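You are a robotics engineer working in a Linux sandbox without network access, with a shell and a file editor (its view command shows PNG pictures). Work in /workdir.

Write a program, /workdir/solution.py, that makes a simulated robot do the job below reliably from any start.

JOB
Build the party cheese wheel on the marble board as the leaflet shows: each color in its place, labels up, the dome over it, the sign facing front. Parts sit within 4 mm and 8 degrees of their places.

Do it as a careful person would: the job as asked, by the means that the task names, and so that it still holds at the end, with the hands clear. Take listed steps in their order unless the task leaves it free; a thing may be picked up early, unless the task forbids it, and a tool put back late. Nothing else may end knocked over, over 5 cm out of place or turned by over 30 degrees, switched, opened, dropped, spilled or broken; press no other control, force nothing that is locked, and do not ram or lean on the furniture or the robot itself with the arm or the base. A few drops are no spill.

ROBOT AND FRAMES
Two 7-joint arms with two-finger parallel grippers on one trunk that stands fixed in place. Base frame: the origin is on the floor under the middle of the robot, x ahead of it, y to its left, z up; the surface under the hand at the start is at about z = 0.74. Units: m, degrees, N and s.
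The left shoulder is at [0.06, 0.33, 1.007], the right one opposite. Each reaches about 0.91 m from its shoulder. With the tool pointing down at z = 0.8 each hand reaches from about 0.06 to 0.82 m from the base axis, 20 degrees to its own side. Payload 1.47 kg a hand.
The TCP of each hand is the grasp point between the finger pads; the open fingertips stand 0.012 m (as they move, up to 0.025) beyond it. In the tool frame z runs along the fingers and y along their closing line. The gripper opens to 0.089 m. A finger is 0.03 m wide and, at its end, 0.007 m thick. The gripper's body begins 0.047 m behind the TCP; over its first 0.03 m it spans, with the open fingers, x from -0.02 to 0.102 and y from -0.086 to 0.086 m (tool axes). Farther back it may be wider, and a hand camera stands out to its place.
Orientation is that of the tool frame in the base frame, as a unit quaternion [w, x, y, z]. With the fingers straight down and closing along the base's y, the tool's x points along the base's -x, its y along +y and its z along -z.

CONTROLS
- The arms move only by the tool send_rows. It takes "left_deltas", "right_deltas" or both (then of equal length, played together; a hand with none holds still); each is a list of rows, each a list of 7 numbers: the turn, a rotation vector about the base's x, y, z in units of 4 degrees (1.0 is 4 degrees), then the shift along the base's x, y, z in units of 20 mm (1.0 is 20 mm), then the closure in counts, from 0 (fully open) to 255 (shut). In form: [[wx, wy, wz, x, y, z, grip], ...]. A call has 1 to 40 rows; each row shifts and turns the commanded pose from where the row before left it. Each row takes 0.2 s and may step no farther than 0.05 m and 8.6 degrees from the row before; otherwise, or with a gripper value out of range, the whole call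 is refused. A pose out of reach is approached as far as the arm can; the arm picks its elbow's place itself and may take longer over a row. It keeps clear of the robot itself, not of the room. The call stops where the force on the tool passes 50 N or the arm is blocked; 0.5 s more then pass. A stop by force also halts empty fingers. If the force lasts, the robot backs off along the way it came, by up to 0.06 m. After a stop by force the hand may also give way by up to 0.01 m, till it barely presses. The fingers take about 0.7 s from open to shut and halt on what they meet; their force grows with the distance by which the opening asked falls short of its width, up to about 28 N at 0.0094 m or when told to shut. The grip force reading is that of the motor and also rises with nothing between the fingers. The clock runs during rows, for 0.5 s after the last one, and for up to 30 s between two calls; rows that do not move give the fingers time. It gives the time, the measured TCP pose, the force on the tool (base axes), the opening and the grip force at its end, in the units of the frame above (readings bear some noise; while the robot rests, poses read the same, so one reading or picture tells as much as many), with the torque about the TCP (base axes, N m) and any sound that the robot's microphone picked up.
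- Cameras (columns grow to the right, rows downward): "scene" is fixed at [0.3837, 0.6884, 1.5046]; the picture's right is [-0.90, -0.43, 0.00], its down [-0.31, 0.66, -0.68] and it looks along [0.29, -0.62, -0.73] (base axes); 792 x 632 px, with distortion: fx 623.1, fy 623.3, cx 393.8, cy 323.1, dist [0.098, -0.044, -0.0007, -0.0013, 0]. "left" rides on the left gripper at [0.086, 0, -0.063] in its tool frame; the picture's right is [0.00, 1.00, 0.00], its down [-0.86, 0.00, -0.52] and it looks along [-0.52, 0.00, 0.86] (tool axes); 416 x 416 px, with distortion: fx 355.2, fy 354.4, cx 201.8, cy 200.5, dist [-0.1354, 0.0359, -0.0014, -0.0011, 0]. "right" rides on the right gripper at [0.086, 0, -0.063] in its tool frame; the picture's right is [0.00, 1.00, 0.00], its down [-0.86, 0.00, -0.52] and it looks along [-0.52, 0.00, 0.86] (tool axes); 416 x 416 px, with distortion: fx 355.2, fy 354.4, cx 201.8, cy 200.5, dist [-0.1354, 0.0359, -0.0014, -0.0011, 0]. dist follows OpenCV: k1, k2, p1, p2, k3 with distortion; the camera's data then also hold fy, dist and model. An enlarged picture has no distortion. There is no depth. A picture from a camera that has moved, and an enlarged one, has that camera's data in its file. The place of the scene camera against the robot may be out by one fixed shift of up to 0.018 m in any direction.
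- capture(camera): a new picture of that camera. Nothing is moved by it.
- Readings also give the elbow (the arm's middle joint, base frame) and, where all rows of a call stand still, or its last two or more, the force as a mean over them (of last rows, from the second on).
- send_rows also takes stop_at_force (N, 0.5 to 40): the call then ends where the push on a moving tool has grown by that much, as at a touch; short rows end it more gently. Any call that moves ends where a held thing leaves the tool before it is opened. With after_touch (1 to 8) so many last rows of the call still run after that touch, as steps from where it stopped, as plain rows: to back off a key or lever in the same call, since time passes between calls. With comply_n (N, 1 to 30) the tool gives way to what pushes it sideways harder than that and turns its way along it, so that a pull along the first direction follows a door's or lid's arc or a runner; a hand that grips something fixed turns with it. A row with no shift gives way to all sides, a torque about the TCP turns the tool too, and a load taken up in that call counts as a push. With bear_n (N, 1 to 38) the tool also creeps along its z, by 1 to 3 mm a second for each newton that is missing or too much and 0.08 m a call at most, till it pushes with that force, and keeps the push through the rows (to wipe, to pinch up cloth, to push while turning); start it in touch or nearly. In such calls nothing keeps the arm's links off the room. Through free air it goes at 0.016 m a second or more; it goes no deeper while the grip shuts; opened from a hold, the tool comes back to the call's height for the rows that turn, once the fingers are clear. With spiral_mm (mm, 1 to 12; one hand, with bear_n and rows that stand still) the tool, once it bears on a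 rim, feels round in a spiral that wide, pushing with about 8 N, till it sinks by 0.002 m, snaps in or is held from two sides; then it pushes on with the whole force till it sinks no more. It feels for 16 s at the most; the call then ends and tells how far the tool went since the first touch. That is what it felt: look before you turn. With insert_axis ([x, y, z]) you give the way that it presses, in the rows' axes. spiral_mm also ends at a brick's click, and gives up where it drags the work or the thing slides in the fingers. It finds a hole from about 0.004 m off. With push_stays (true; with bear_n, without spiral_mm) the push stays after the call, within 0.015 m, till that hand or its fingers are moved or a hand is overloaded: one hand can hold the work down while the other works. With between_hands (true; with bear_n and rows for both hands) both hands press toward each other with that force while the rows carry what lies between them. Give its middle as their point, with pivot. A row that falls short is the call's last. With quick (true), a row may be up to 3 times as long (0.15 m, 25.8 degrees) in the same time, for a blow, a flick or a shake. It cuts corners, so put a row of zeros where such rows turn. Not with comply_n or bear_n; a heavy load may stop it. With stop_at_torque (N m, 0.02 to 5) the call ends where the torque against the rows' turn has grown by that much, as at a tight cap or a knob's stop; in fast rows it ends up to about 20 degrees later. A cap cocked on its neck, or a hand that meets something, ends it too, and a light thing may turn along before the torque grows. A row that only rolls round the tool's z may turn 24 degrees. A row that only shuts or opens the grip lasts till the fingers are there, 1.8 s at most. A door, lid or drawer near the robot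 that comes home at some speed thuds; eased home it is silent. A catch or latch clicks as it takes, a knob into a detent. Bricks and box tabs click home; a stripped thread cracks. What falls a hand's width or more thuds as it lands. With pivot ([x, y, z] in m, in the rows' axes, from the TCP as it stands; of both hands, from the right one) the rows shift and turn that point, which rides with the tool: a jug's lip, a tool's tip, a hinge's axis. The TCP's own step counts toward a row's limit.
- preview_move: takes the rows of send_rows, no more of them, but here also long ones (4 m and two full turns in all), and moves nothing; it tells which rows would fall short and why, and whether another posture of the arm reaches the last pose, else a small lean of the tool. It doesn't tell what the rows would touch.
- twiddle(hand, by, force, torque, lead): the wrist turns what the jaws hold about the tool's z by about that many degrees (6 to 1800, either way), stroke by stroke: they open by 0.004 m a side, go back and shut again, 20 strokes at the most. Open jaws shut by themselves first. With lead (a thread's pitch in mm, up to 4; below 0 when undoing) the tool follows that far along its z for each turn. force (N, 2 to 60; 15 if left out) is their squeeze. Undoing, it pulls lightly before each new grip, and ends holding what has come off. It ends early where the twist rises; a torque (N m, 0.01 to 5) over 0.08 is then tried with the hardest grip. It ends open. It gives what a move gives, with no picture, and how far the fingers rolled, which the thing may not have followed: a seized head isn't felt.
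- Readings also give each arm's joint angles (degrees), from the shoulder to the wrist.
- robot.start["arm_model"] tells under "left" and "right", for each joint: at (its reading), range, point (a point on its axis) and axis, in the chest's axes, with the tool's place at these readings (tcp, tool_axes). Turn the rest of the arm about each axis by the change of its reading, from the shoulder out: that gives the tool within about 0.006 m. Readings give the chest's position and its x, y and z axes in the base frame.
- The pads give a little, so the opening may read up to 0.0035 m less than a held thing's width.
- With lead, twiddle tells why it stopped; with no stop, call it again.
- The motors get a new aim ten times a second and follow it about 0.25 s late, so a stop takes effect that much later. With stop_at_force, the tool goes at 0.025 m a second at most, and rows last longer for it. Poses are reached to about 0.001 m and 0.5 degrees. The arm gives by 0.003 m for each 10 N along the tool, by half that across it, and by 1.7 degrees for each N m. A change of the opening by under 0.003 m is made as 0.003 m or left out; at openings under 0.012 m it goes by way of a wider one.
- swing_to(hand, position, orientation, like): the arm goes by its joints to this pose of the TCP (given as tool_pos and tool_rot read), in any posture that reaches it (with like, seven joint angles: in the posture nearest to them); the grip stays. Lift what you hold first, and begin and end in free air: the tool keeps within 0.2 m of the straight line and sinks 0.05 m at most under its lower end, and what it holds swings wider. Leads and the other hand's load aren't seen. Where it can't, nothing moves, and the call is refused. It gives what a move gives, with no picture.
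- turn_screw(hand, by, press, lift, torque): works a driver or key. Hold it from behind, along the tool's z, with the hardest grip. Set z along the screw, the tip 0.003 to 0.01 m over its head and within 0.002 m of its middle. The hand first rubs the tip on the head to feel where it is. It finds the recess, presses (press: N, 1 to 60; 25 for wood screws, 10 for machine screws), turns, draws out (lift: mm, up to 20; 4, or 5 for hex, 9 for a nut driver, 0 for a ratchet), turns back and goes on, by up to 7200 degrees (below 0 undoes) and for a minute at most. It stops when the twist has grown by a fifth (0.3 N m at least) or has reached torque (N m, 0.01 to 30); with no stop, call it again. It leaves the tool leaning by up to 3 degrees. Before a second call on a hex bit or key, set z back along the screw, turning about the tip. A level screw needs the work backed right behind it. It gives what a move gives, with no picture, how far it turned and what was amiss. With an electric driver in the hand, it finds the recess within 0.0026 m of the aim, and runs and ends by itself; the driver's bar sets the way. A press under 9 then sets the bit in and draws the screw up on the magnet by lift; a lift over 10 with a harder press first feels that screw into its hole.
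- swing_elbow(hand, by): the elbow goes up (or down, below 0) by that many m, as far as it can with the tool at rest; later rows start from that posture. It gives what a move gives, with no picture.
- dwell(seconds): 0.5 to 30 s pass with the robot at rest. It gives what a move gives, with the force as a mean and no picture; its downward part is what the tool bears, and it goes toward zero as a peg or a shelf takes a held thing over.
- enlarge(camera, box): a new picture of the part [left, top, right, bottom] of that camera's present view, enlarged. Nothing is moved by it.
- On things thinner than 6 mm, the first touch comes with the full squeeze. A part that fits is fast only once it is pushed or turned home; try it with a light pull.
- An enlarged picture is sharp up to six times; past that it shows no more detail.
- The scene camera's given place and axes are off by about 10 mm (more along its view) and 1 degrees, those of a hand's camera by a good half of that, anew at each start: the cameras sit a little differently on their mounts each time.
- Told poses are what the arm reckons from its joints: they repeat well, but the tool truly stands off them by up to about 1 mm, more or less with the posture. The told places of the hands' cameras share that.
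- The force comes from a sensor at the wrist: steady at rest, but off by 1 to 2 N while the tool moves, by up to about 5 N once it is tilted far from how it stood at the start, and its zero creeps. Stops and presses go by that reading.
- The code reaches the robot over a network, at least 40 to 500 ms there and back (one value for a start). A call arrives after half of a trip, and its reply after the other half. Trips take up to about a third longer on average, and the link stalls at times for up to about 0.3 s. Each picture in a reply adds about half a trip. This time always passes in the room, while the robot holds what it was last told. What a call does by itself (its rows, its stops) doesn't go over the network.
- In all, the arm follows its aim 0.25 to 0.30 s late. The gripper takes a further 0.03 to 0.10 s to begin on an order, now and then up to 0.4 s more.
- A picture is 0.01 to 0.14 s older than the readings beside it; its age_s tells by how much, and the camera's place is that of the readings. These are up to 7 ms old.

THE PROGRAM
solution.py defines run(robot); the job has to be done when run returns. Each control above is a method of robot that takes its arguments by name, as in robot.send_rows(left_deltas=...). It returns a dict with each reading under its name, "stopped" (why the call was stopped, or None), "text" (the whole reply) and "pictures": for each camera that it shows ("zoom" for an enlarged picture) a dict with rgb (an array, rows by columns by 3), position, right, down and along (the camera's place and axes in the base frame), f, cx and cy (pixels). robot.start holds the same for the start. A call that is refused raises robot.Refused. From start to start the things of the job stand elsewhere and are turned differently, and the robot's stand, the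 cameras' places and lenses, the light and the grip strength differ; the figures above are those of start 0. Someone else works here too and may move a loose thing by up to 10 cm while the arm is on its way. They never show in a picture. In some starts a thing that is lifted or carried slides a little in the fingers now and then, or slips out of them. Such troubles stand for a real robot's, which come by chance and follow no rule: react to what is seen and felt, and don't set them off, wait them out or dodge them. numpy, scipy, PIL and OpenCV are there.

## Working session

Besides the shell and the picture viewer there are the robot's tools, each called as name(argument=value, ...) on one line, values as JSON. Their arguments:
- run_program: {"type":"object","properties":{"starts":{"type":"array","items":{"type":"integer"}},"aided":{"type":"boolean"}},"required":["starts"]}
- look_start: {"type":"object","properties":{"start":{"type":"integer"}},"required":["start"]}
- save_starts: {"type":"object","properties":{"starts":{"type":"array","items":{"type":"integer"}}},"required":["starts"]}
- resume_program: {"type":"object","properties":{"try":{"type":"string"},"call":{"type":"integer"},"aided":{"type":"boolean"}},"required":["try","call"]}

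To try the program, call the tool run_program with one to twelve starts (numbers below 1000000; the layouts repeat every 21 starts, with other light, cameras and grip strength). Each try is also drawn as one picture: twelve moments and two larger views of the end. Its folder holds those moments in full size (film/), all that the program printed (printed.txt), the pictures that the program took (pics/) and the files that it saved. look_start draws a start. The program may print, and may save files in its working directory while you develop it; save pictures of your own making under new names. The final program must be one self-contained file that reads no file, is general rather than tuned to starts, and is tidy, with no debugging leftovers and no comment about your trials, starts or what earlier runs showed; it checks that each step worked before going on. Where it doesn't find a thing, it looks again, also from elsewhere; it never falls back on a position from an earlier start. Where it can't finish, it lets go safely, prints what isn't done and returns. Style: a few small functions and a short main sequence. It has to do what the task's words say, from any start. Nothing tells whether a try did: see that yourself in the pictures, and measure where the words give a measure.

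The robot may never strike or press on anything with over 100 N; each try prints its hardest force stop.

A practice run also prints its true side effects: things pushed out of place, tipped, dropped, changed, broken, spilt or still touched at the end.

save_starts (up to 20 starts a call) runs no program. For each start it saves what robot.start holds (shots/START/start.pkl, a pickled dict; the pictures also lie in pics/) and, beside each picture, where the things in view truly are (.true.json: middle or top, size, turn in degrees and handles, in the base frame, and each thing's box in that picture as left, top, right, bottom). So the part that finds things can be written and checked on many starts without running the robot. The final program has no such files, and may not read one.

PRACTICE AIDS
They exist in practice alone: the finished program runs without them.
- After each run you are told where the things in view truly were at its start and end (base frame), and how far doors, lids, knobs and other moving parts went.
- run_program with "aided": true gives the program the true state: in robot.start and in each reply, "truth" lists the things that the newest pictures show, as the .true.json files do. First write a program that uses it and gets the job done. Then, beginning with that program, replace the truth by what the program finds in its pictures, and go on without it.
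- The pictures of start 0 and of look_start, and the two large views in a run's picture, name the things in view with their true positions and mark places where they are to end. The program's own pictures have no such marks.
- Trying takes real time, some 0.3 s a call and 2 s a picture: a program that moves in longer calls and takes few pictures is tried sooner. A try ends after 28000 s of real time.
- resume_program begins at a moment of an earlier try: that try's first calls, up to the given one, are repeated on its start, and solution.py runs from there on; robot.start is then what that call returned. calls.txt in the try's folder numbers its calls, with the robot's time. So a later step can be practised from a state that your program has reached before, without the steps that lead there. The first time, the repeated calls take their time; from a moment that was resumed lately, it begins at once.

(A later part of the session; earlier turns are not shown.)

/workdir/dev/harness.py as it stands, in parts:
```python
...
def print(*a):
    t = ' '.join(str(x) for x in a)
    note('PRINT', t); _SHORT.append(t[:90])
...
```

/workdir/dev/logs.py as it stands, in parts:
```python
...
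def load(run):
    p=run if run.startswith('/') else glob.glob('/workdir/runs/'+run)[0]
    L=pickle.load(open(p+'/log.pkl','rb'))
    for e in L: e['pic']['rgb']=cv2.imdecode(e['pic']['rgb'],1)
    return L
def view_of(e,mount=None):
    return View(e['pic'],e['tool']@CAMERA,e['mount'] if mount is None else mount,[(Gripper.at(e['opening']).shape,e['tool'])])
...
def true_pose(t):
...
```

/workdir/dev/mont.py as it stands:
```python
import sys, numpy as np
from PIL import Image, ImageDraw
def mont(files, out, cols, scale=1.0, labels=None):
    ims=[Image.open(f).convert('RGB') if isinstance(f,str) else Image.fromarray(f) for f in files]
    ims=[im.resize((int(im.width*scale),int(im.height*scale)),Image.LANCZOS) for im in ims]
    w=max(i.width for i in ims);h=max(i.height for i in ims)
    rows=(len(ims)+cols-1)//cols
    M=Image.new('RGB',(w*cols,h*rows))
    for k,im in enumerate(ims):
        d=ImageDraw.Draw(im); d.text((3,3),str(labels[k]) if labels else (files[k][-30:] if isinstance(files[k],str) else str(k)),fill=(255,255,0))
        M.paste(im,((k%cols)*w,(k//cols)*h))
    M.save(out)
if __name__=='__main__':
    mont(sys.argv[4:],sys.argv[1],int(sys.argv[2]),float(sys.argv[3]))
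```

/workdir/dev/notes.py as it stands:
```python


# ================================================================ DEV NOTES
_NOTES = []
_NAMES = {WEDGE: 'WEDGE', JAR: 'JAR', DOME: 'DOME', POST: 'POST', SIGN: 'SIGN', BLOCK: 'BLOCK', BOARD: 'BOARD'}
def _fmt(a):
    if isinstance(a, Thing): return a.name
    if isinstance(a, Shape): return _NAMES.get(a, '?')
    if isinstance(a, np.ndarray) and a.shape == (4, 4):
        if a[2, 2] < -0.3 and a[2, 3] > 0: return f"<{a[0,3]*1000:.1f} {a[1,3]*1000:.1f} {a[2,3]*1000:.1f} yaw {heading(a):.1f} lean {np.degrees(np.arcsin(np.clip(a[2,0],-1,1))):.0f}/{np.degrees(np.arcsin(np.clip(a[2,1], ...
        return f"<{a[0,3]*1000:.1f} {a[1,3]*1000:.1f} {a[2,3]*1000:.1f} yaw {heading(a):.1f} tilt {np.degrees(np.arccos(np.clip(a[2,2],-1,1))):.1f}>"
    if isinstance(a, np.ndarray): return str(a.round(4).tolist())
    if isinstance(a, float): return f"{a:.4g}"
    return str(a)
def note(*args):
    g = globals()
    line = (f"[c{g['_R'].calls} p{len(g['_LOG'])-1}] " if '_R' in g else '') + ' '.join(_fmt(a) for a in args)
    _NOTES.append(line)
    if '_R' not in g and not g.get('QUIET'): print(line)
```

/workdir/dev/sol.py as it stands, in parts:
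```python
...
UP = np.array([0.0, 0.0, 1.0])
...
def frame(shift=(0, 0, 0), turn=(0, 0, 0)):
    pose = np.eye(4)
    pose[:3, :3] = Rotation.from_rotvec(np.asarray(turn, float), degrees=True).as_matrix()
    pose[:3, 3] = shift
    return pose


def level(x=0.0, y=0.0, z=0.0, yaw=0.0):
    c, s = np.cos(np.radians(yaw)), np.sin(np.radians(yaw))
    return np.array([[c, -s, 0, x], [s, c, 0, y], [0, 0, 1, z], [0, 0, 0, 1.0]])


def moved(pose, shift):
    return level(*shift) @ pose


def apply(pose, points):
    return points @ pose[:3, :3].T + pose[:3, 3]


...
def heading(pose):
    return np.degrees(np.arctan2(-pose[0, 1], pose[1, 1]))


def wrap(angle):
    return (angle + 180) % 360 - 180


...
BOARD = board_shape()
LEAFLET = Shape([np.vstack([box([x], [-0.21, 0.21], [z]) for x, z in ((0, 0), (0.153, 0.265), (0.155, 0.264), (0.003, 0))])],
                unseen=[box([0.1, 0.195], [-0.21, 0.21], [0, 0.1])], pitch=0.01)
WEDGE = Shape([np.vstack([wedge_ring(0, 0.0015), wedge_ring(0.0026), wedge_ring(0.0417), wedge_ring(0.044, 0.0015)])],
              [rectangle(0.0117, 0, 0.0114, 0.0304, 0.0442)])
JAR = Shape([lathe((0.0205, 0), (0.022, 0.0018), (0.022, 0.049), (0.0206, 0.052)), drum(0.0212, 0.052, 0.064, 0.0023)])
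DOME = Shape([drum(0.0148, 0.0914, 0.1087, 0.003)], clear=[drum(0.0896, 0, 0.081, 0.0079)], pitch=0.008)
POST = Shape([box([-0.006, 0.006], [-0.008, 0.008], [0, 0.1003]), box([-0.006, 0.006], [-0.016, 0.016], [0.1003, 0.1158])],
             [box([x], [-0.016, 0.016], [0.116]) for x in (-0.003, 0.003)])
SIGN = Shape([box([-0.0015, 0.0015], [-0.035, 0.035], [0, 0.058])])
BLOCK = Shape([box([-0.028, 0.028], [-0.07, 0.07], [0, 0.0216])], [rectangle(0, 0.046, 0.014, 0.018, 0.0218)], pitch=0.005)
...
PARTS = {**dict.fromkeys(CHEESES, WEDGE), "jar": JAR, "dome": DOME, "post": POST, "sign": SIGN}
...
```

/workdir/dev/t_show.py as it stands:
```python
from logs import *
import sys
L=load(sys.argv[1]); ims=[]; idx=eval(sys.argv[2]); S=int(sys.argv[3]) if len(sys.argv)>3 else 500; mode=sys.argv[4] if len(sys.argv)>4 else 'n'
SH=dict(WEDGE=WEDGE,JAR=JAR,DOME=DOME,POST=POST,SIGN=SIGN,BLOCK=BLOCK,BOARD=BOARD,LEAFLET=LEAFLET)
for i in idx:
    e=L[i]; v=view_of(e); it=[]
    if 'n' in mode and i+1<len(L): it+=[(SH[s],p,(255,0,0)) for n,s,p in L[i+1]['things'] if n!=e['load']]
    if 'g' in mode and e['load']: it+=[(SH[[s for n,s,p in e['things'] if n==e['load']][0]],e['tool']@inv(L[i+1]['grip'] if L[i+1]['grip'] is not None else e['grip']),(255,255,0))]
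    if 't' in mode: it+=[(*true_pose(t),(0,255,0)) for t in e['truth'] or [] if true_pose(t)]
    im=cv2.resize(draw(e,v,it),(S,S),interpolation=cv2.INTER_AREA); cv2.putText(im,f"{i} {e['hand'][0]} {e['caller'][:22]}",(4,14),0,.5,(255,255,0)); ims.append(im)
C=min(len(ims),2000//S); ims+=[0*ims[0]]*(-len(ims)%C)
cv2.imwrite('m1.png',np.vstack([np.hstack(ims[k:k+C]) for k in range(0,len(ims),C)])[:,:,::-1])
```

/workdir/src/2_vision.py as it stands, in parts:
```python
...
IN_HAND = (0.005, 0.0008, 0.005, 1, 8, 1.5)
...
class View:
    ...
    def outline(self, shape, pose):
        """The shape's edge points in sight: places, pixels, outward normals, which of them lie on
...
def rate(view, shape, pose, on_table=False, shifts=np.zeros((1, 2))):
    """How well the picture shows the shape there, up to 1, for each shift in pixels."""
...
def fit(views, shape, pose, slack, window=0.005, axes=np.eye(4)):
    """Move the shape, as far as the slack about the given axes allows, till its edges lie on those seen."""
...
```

```bash
cd /workdir/dev; grep -n "jar" ../runs/017_start16/notes.txt | sed -n '2,60p' | cut -c1-170; cat > t_hand.py <<'EOF'
# in-hand estimates against the truth
from logs import *
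import sys
np.set_printoptions(suppress=True,precision=1,linewidth=170)
for p in sorted(glob.glob('/workdir/runs/'+sys.argv[1])):
    L=pickle.load(open(p+'/log.pkl','rb')); N={}
    for l in open(p+'/notes.txt'):
        if 'in hand' in l: N[int(l.split()[1][1:-1])]=l
    for i,e in enumerate(L):
        if 'measure_load' in e['caller'] and e['load'] in sys.argv[2].split(',') and i in N:
            import re
            d,r=[np.array(eval(x)) for x in re.findall(r'\[[^\[c]*\]',N[i])[-2:]]
            old=inv(e['grip']); new=frame(old[:3,3]+d/1000,r)@moved(old,-old[:3,3]); P=e['tool']@new
            sh=PARTS[e['load']]; t=[t for t in e['truth'] if (e['load'] in t['name'] and not(e['load']=='sign' and 'wheel' not in t['name']))]
            if t: print(p[-11:],i,e['caller'][13:17],e['load'],'err',(apply(P,sh.middle)-t[0]['centre'])*1000,'tilt est %.1f true %s'%(np.degrees(np.arccos(P[2,2])),t[0]['tilt']),'open',e['opening'],'d',d,r[1].round(1),'lean',round(np.degrees(np.arcsin(e['tool'][2,0]))))
EOF
python3 t_hand.py '017*' jar; python3 t_show.py 017_start20 "[82,83,84,97,98,99]" 640 g
```

```text
137:[c389 p84] jar label 3 <887.4 -385.0 740.6 yaw -116.0 tilt 0.0>
138:[c389 p84] plan jar right 1 7.109 56 0.044 <878.6 -385.6 814.3 yaw -176.0 lean 30/0> <649.6 -45.5 760.0 yaw 179.8 tilt 0.0>
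139:[c394 p85] locate jar 0.8889 <886.9 -384.8 740.7 yaw -116.0 tilt 0.1>
140:[c397 p86] locate jar 0.855 <886.9 -385.3 740.7 yaw -116.0 tilt 0.1>
141:[c399 p86] gripped jar 0.0432 0.044
142:[c401 p87] in hand jar 0.8755 0.972 0.9023 [-0.1818, 0.0575, -0.1354] [0.085, -0.5604, 0.2137]
143:[c408 p88] in hand jar 0.6056 0.8803 0.8438 [-6.9997, -0.5413, -2.8653] [0.2961, -7.0953, 0.6412]
145:[c414 p88] lowered jar 9.632 0 [0.2, 0.6, 0.7]
147:[c419 p89] in hand jar 0.8928 0.8928 0.8928 [0.0, 0.0, 0.0] [0.0, -0.0, 0.0]
149:[c427 p89] lowered jar 9.584 0 [-0.2, 0.8, 0.5]
150:[c432 p90] in hand jar 0.8751 0.8751 0.8751 [-0.0, -0.0, 0.0] [-0.0, 0.0, 0.0]
153:[c437 p90] lowered jar 9.693 0 [-0.1, 0.5, 0.7]
154:[c442 p91] in hand jar 0.8709 0.8965 0.8709 [0.0, -0.0, -0.0] [-0.0, -0.0, 0.0]
156:[c447 p91] lowered jar 9.86 0 [0.1, 0.4, 0.6]
157:[c452 p92] in hand jar 0.8828 0.9033 0.8828 [0.0, -0.0, -0.0] [0.0, 0.0, -0.0]
159:[c458 p92] lowered jar 9.821 0 [0.3, 0.8, 0.6]
160:[c463 p93] in hand jar 0.8906 0.8953 0.8906 [-0.0, 0.0, -0.0] [0.0, 0.0, -0.0]
162:[c468 p93] lowered jar 9.484 0 [0.5, 0.7, 0.7]
163:[c469 p93] PRINT jar: it does not go in
165:[c493 p98] inspect jar 3 0.891 0.8983 <892.0 -385.2 740.9 yaw -2.4 tilt 0.1> <891.9 -385.2 741.2 yaw -1.3 tilt 0.0>
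166:[c493 p98] jar label 3 <892.0 -385.2 740.9 yaw -116.0 tilt 0.0>
167:[c493 p98] plan jar right 1 7.473 46 0.044 <880.2 -389.3 811.8 yaw -161.0 lean 45/0> <650.3 -44.4 760.0 yaw 180.0 tilt 0.0>
168:[c498 p99] locate jar 0.9852 <892.0 -385.2 740.8 yaw -116.0 tilt 0.0>
169:[c501 p100] locate jar 0.9891 <891.9 -385.1 740.8 yaw -116.0 tilt 0.0>
170:[c505 p100] gripped jar 0.0435 0.044
171:[c507 p101] in hand jar 0.8649 0.9741 0.8649 [-0.0, 0.0, -0.0] [0.0, 0.0, 0.0]
172:[c514 p102] in hand jar 0.7596 0.8733 0.7596 [0.0, -0.0, 0.0] [0.0, -0.0, -0.0]
174:[c518 p102] lowered jar 0.9996 0 [0.3, 0.2, 0.9]
175:[c521 p103] locate jar 0.9399 <650.7 -45.5 760.2 yaw 179.9 tilt 0.0>
184:[c534 p112] locate jar 0.9041 <650.4 -46.2 760.3 yaw 179.9 tilt 0.1>
017_start10 85 pick jar err [-0.7 -0.4  1.1] tilt est 0.5 true 0 open 0.0431 d [-0.1  0.4  0.1] 0.2 lean 15
017_start10 86 put< jar err [-0.3 -0.1  1.3] tilt est 0.4 true 0 open 0.0431 d [0.3 0.1 0. ] 0.2 lean 15
017_start11 82 pick jar err [-0.6 -0.4  0.2] tilt est 0.4 true 0 open 0.0431 d [0.6 0.4 0.3] 0.4 lean 15
017_start11 83 put< jar err [-0.2 -0.4  1.4] tilt est 0.2 true 0 open 0.0431 d [ 0.3 -0.1 -0.2] 0.1 lean 14
017_start12 76 pick jar err [-2.7 -1.4  0.4] tilt est 3.5 true 0 open 0.0431 d [-4.2  0.5  0.2] -3.5 lean 15
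017_start12 77 put< jar err [-0.7 -0.   0.9] tilt est 3.8 true 3 open 0.0431 d [4.1 0.2 0.3] 3.8 lean 18
017_start13 83 pick jar err [ 0.1 -0.3  1. ] tilt est 0.4 true 0 open 0.0435 d [ 0.2  0.4 -0. ] 0.2 lean 15
017_start13 84 put< jar err [ 0.3 -0.3  0.9] tilt est 0.3 true 1 open 0.0435 d [-0. -0. -0.] -0.0 lean 15
017_start14 93 pick jar err [1.4 0.3 0.3] tilt est 0.3 true 0 open 0.0432 d [-0.6  0.4  0.4] -0.2 lean 16
017_start14 94 put< jar err [-0.5  0.7  0.4] tilt est 0.0 true 1 open 0.0432 d [ 0.  0. -0.] 0.0 lean 15
017_start15 83 pick jar err [-0.3 -1.1  0.8] tilt est 0.2 true 0 open 0.0436 d [ 0. -0.  0.] 0.0 lean 15
017_start15 84 put< jar err [ 0.9 -1.3  0.4] tilt est 0.7 true 0 open 0.0436 d [0.4 0.5 0.2] 0.5 lean 15
017_start16 87 pick jar err [-0.2 -0.3  0.2] tilt est 0.5 true 0 open 0.0432 d [-0.2  0.1 -0.1] -0.6 lean 30
017_start16 88 put< jar err [-1.9  3.6 -1.1] tilt est 7.2 true 0 open 0.0432 d [-7.  -0.5 -2.9] -7.1 lean 30
017_start16 89 put< jar err [-1.4  3.  -1. ] tilt est 0.1 true 8 open 0.0432 d [0. 0. 0.] -0.0 lean 38
017_start16 90 put< jar err [-2.1  3.1 -1. ] tilt est 0.1 true 8 open 0.0432 d [-0. -0.  0.] 0.0 lean 38
017_start16 91 put< jar err [-1.4  3.  -1.8] tilt est 0.2 true 8 open 0.0432 d [ 0. -0. -0.] -0.0 lean 38
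017_start16 92 put< jar err [-1.9  3.  -1.7] tilt est 0.2 true 7 open 0.0432 d [ 0. -0. -0.] 0.0 lean 38
017_start16 93 put< jar err [-1.5  3.4 -1. ] tilt est 0.3 true 7 open 0.0432 d [-0.  0. -0.] 0.0 lean 38
017_start16 101 pick jar err [-0.4 -0.   0.7] tilt est 0.2 true 0 open 0.0435 d [-0.  0. -0.] 0.0 lean 45
017_start16 102 put< jar err [ 0.6 -0.3  0.7] tilt est 0.1 true 0 open 0.0435 d [ 0. -0.  0.] -0.0 lean 45
017_start17 77 pick jar err [ 0.5 -0.5  0.9] tilt est 0.3 true 0 open 0.0435 d [-0.1  0.4 -0.2] -0.2 lean 15
017_start17 78 put< jar err [0.2 0.1 1. ] tilt est 0.2 true 0 open 0.0435 d [ 0.5 -0.  -0.2] 0.2 lean 15
017_start18 78 pick jar err [-0.4 -0.5  0.6] tilt est 0.3 true 0 open 0.0432 d [0.4 0.5 0.9] 0.5 lean 15
017_start18 79 put< jar err [-0.1 -0.9  0.8] tilt est 0.2 true 0 open 0.0432 d [0. 0. 0.] 0.0 lean 15
017_start19 86 pick jar err [-0.6 -0.   1. ] tilt est 0.2 true 0 open 0.0432 d [0.8 0.4 0.5] 0.2 lean 15
017_start19 87 put< jar err [ 0.3 -0.3  1.5] tilt est 0.2 true 0 open 0.0432 d [ 0.3 -0.1 -0.2] 0.1 lean 15
017_start20 82 pick jar err [-0.1  0.3 -0.3] tilt est 0.2 true 0 open 0.0437 d [-0. -0.  0.] -0.0 lean 30
017_start20 83 put< jar err [-5.5  0.3 -1.5] tilt est 9.8 true 1 open 0.0437 d [-10.1  -0.4  -4. ] -9.7 lean 30
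017_start20 84 put< jar err [-7.3 -0.1 -1. ] tilt est 6.9 true 6 open 0.0437 d [-4.  -0.1 -5.6] -7.1 lean 40
017_start20 85 put< jar err [-7.2 -0.3 -2.7] tilt est 0.2 true 13 open 0.0437 d [ 0.  0. -0.] -0.0 lean 47
017_start20 86 put< jar err [-7.2  0.5 -1.9] tilt est 0.2 true 13 open 0.0437 d [-0. -0. -0.] 0.0 lean 47
017_start20 87 put< jar err [-7.1 -0.1 -2.7] tilt est 0.1 true 13 open 0.0437 d [-0. -0. -0.] 0.0 lean 47
017_start20 88 put< jar err [-7.5  0.3 -2.7] tilt est 0.1 true 14 open 0.0437 d [-0. -0. -0.] 0.0 lean 47
017_start20 97 pick jar err [-1.4  0.1  0.7] tilt est 1.6 true 0 open 0.043 d [-1.6  0.4 -2. ] -1.6 lean 30
017_start20 98 put< jar err [-5.4  1.1  0.1] tilt est 7.5 true 2 open 0.043 d [-7.  -0.2 -3.4] -7.5 lean 32
017_start20 99 put< jar err [-5.   0.9 -1.3] tilt est 0.2 true 9 open 0.043 d [-0. -0. -0.] 0.0 lean 39
017_start20 100 put< jar err [-4.   0.6 -0.8] tilt est 0.3 true 8 open 0.043 d [-0.  0. -0.] 0.0 lean 39
017_start20 101 put< jar err [-4.4  1.4 -1.2] tilt est 0.1 true 8 open 0.043 d [0. 0. 0.] -0.0 lean 39
017_start20 102 put< jar err [-3.   0.5 -1.4] tilt est 2.9 true 7 open 0.043 d [ 1.7 -0.3  1.9] 2.9 lean 39
017_start20 103 put< jar err [-3.   0.8 -1.4] tilt est 0.5 true 4 open 0.043 d [ 0.1 -0.   0.4] 0.3 lean 36
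017_start20 112 pick jar err [-0.6  0.3 -0.4] tilt est 0.0 true 0 open 0.0437 d [-0.  0.  0.] -0.0 lean 30
017_start20 113 put< jar err [-0.5  0.4  1. ] tilt est 0.7 true 0 open 0.0437 d [1.1 0.3 0.2] 0.7 lean 30
/017_start9 81 pick jar err [-0.5 -0.2  0.8] tilt est 0.2 true 0 open 0.0433 d [-0.2  0.5  0.5] 0.1 lean 15
/017_start9 82 put< jar err [-0.8 -0.1  0.2] tilt est 0.1 true 0 open 0.0433 d [-0.  0.  0.] 0.0 lean 15
```

View /workdir/dev/m1.png

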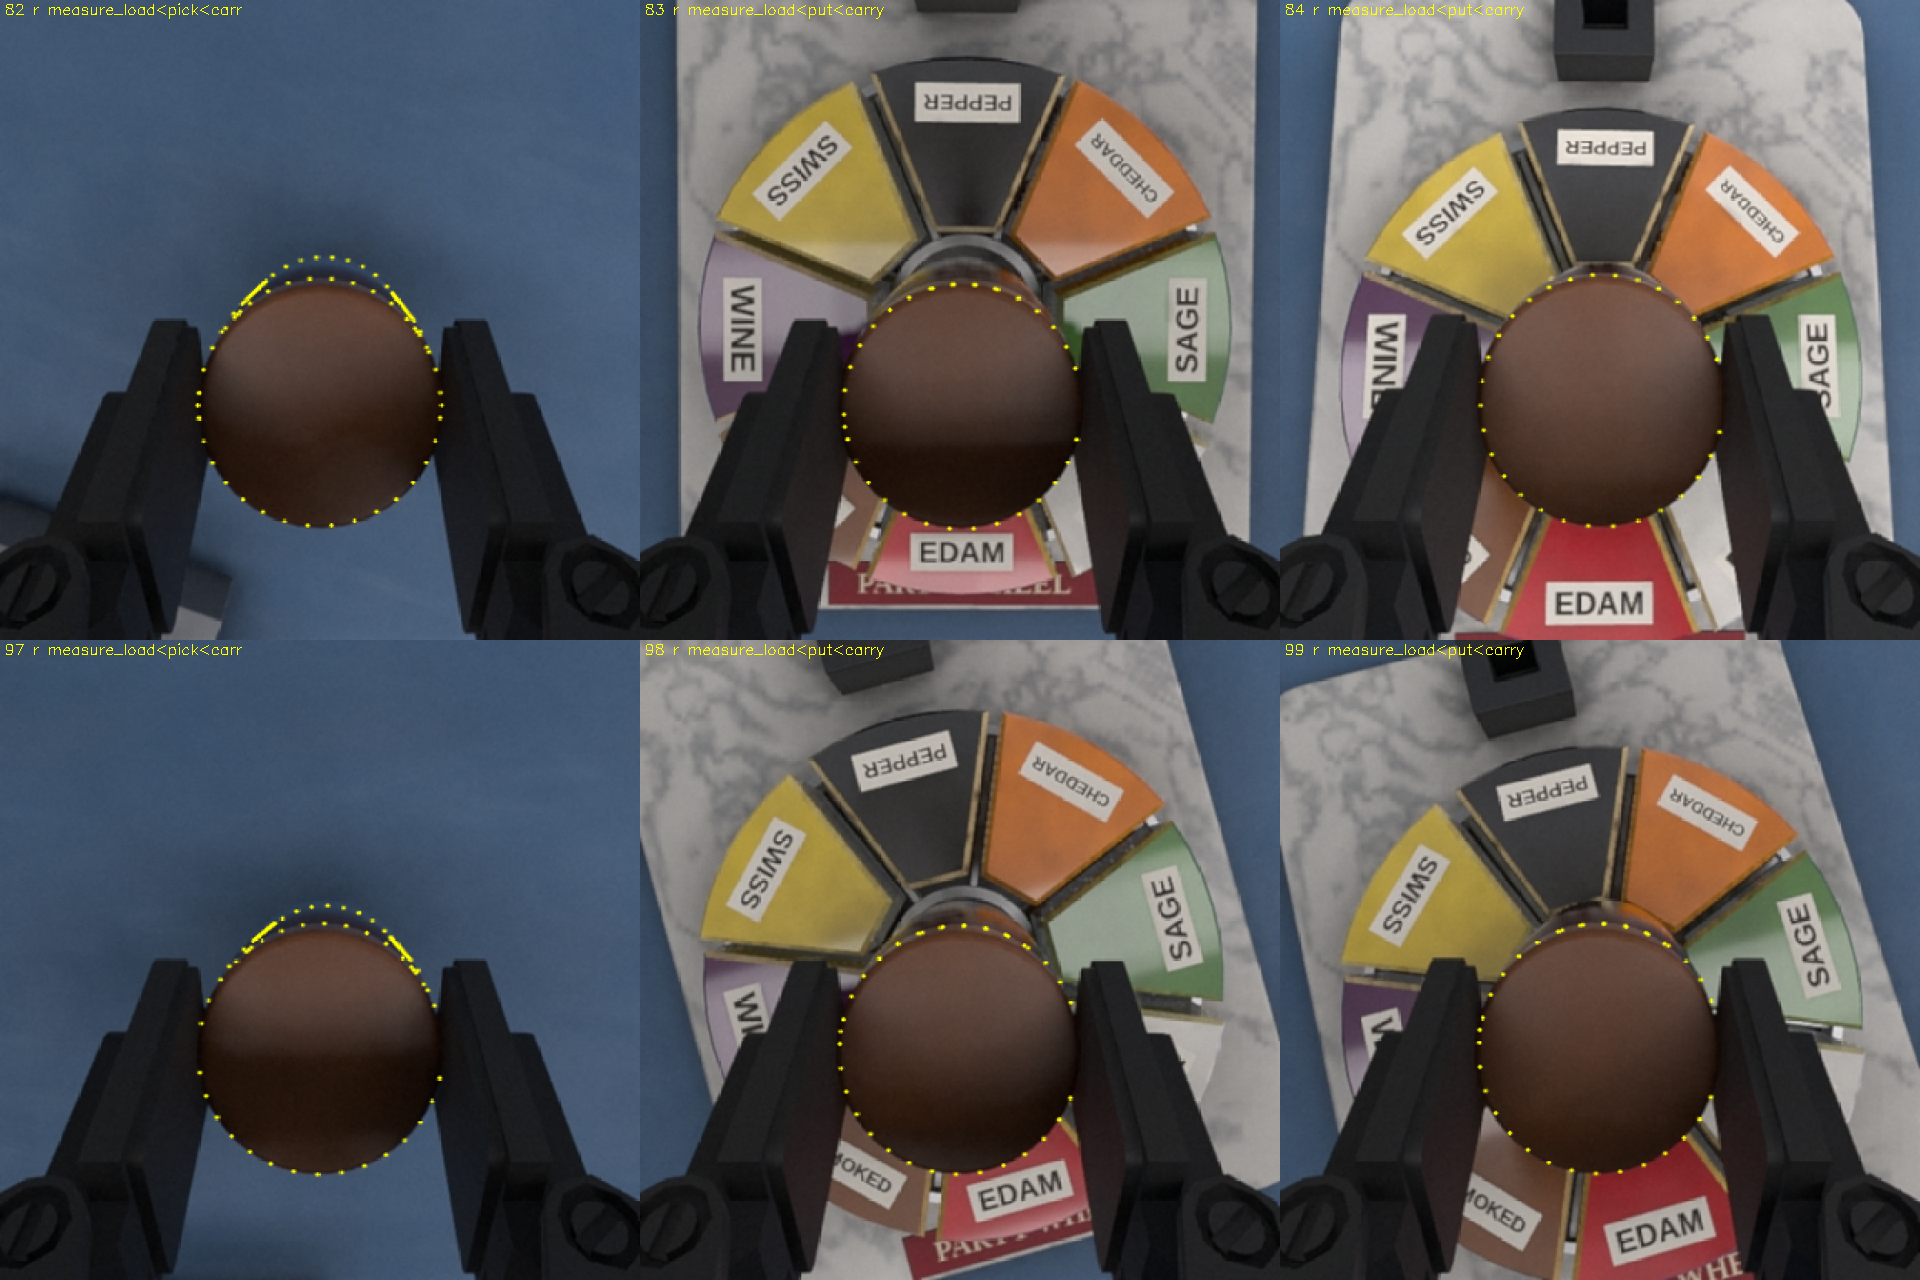

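```bash
cd /workdir/dev; cat > t_hand2.py <<'EOF'
from logs import *
import sys
out=[]
for p in sorted(glob.glob('/workdir/runs/017*'))[int(sys.argv[1])::2]:
    L=load(p); SH=dict(WEDGE=WEDGE,JAR=JAR,DOME=DOME,POST=POST,SIGN=SIGN,BLOCK=BLOCK,BOARD=BOARD,LEAFLET=LEAFLET); last=None
    for i,e in enumerate(L):
        if 'measure_load' not in e['caller']: continue
        kind=e['caller'][13:16]
        if kind==last=='put': continue
        last=kind
        t=[t for t in e['truth'] if (e['load'] in t['name'] and not(e['load']=='sign' and 'wheel' not in t['name']))]
        if not t: continue
        sh=PARTS[e['load']]; v=view_of(e); v.screens[1:]=[(SH[s],q) for n,s,q in e['things'] if n!=e['load']]
        tool=e['tool']; ex=tool@inv(e['grip']); pads=tool@level(z=.015)
        slides=[moved(pads@frame(turn=(0,a,0))@inv(pads)@ex,-d*UP) for a in range(-24,25,8) for d in (0,.005,.01)]
        C=[ex]+[fit([v],sh,q,IN_HAND,.003,tool) for q in slides]
        out.append(dict(run=p[-7:],i=i,kind=kind,load=e['load'],rate=np.array([rate(v,sh,q)[0] for q in C]),n=np.array([len(v.outline(sh,q)[0]) for q in C]),
            gap=np.array([gap(ex,q) for q in C]),err=np.array([apply(q,sh.middle)-t[0]['centre'] for q in C])*1000,
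            tilt=np.array([np.degrees(np.arccos(min(q[2,2],1))) for q in C]),true=t[0]['tilt'],yaw=np.array([wrap(heading(q)-heading(true_pose(t[0])[1])) for q in C])))
pickle.dump(out,open(f'/tmp/hand{sys.argv[1]}.pkl','wb'))
EOF
(python3 t_hand2.py 0 & python3 t_hand2.py 1; wait); cat > t_hand3.py <<'EOF'
import pickle,numpy as np
np.set_printoptions(suppress=True,precision=1,linewidth=170)
D=sum((pickle.load(open(f'/tmp/hand{k}.pkl','rb')) for k in (0,1)),[])
def ev(name,f):
    R=[]
    for d in D:
        k=np.argmax(f(d)); R.append((np.linalg.norm(d['err'][k][:2]),abs(d['err'][k][2]),abs(d['tilt'][k]-d['true']),d,k))
    print(name,'mean',np.mean([r[:3] for r in R],0).round(2),[(r[3]['run'][-2:],r[3]['i'],r[3]['load'],r[3]['kind'],round(r[0],1),round(r[1],1),round(r[2],1),int(r[4])) for r in R if r[0]>1.8 or r[1]>2.5 or r[2]>2.3].__repr__().replace('np.float64',''))
doubt=lambda d,a=.01,b=10,c=.003:(np.arange(22)>0)*a+b*d['gap'][:,0]+c*d['gap'][:,1]
print(len(D))
ev('unchanged',lambda d:-np.arange(22))
ev('now',lambda d:d['rate']-doubt(d))
ev('sum',lambda d:d['rate']*d['n']/d['n'][0]-doubt(d))
ev('min',lambda d:d['rate']*np.minimum(d['n']/d['n'][0],1)-doubt(d))
ev('min+',lambda d:d['rate']*np.minimum(d['n']/d['n'][0],1)-doubt(d,.01,10,.02))
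ev('now+',lambda d:d['rate']-doubt(d,.01,10,.02))
EOF
python3 t_hand3.py
```

```text
308
unchanged mean [0.8 0.5 0.3] [('10', 42, 'pepper', 'put', (1.9), (0.2), (0.1), 0), ('10', 47, 'cheddar', 'put', (2.6), (1.9), (1.9), 0), ('10', 56, 'brie', 'pic', (1.9), (0.1), (0.4), 0), ('10', 57, 'brie', 'put', (0.5), (2.4), (2.8), 0), ('12', 77, 'jar', 'put', (2.3), (0.0), (3.0), 0), ('12', 91, 'dome', 'put', (0.3), (2.7), (0.0), 0), ('12', 101, 'sign', 'put', (0.5), (4.9), (0.1), 0), ('14', 60, 'sage', 'put', (2.7), (6.7), (6.8), 0), ('14', 84, 'wine', 'pic', (1.8), (0.3), (0.1), 0), ('16', 126, 'sign', 'put', (0.7), (2.7), (1.9), 0), ('20', 98, 'jar', 'put', (2.0), (1.1), (1.6), 0), ('13', 41, 'pepper', 'put', (6.3), (3.6), (1.9), 0), ('15', 41, 'pepper', 'put', (1.9), (0.2), (0.3), 0), ('15', 70, 'smoked', 'put', (2.1), (3.9), (3.8), 0), ('15', 75, 'wine', 'put', (0.4), (2.2), (2.9), 0)]
now mean [0.8 0.4 0.4] [('12', 76, 'jar', 'pic', (3.1), (0.4), (3.5), 8), ('14', 60, 'sage', 'put', (2.0), (0.6), (4.1), 15), ('16', 88, 'jar', 'put', (4.1), (1.1), (7.2), 9), ('16', 125, 'sign', 'pic', (1.5), (3.3), (1.8), 10), ('20', 83, 'jar', 'put', (5.6), (1.5), (8.8), 7), ('20', 98, 'jar', 'put', (5.6), (0.1), (5.5), 8), ('15', 41, 'pepper', 'put', (1.9), (0.2), (0.3), 0)]
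sum mean [0.8 0.4 0.5] [('12', 68, 'wine', 'pic', (1.3), (0.2), (3.2), 8), ('12', 69, 'wine', 'put', (1.9), (0.4), (3.2), 14), ('12', 76, 'jar', 'pic', (3.1), (0.4), (3.5), 8), ('14', 60, 'sage', 'put', (2.0), (0.6), (4.1), 15), ('14', 80, 'smoked', 'put', (1.7), (0.1), (4.4), 13), ('16', 101, 'jar', 'pic', (4.8), (0.9), (9.4), 3), ('16', 102, 'jar', 'put', (5.4), (0.4), (14.1), 3), ('16', 125, 'sign', 'pic', (1.5), (3.3), (1.8), 10), ('15', 41, 'pepper', 'put', (1.9), (0.2), (0.3), 0), ('15', 74, 'wine', 'pic', (2.7), (0.4), (6.4), 16), ('15', 75, 'wine', 'put', (1.6), (0.3), (3.0), 15), ('15', 107, 'sign', 'pic', (1.4), (3.0), (1.7), 10), ('t9', 73, 'wine', 'pic', (1.5), (0.5), (5.3), 15), ('t9', 74, 'wine', 'put', (1.6), (0.7), (3.4), 14)]
min mean [0.7 0.4 0.3] [('12', 76, 'jar', 'pic', (3.1), (0.4), (3.5), 8), ('14', 60, 'sage', 'put', (2.0), (0.6), (4.1), 15), ('16', 125, 'sign', 'pic', (1.5), (3.3), (1.8), 10), ('15', 41, 'pepper', 'put', (1.9), (0.2), (0.3), 0)]
min+ mean [0.7 0.4 0.3] [('10', 42, 'pepper', 'put', (1.9), (0.2), (0.1), 0), ('12', 76, 'jar', 'pic', (2.9), (0.4), (3.0), 7), ('12', 77, 'jar', 'put', (2.3), (0.0), (3.0), 0), ('14', 60, 'sage', 'put', (2.3), (0.1), (6.1), 18), ('15', 41, 'pepper', 'put', (1.9), (0.2), (0.3), 0)]
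now+ mean [0.7 0.4 0.3] [('12', 76, 'jar', 'pic', (2.9), (0.4), (3.0), 7), ('12', 77, 'jar', 'put', (2.3), (0.0), (3.0), 0), ('14', 60, 'sage', 'put', (2.3), (0.1), (6.1), 18), ('15', 41, 'pepper', 'put', (1.9), (0.2), (0.3), 0)]
```

```bash
cd /workdir && ls && ls dev && wc -l src/*.py && cat dev/build.sh
```

```text
dev
pics
runs
shots
solution.py
src
start0
ba.py
ba2.py
ba_mounts.pkl
ba_mounts2.pkl
ba_runs.txt
base.py
build.sh
cal1.py
cal2.py
cal3.npy
cal3b.npy
dims.py
e1.py
e2.py
e3.py
e4.py
ed.py
geo.py
harness.py
logs.py
m1.png
m2.png
m3.png
mont.py
notes.py
o1.py
o2.py
o3.py
o4.py
o5.py
o6.py
o7.py
o8.py
o9.py
ortho0.py
sol.py
src_013
src_015
src_017
t_cal.py
t_cal2.py
t_check.py
t_fall.py
t_fk.py
t_hand.py
t_hand2.py
t_hand3.py
t_ident.py
t_last.py
t_plan.py
t_q.py
t_show.py
t_sim.py
t_st.py
t_survey.py
t_tint.py
t_tmp.py
tints.pkl
v1.py
v2.py
  190 src/1_geometry.py
  205 src/2_vision.py
  229 src/3_arm.py
  125 src/4_bench.py
  356 src/5_survey.py
  137 src/6_plan.py
  261 src/7_handling.py
 1503 total
#!/bin/bash
# usage: build.sh [extra files]; "final" builds without harness
cd /workdir
if [ "$1" = final ]; then cat src/[0-9]*.py | grep -v '^ *note(' > solution.py; else cat src/[0-9]*.py dev/notes.py "$@" dev/harness.py > solution.py; fi
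cat src/[0-9]*.py dev/notes.py > dev/sol.py
python3 -c "import ast;ast.parse(open('solution.py').read())"
```

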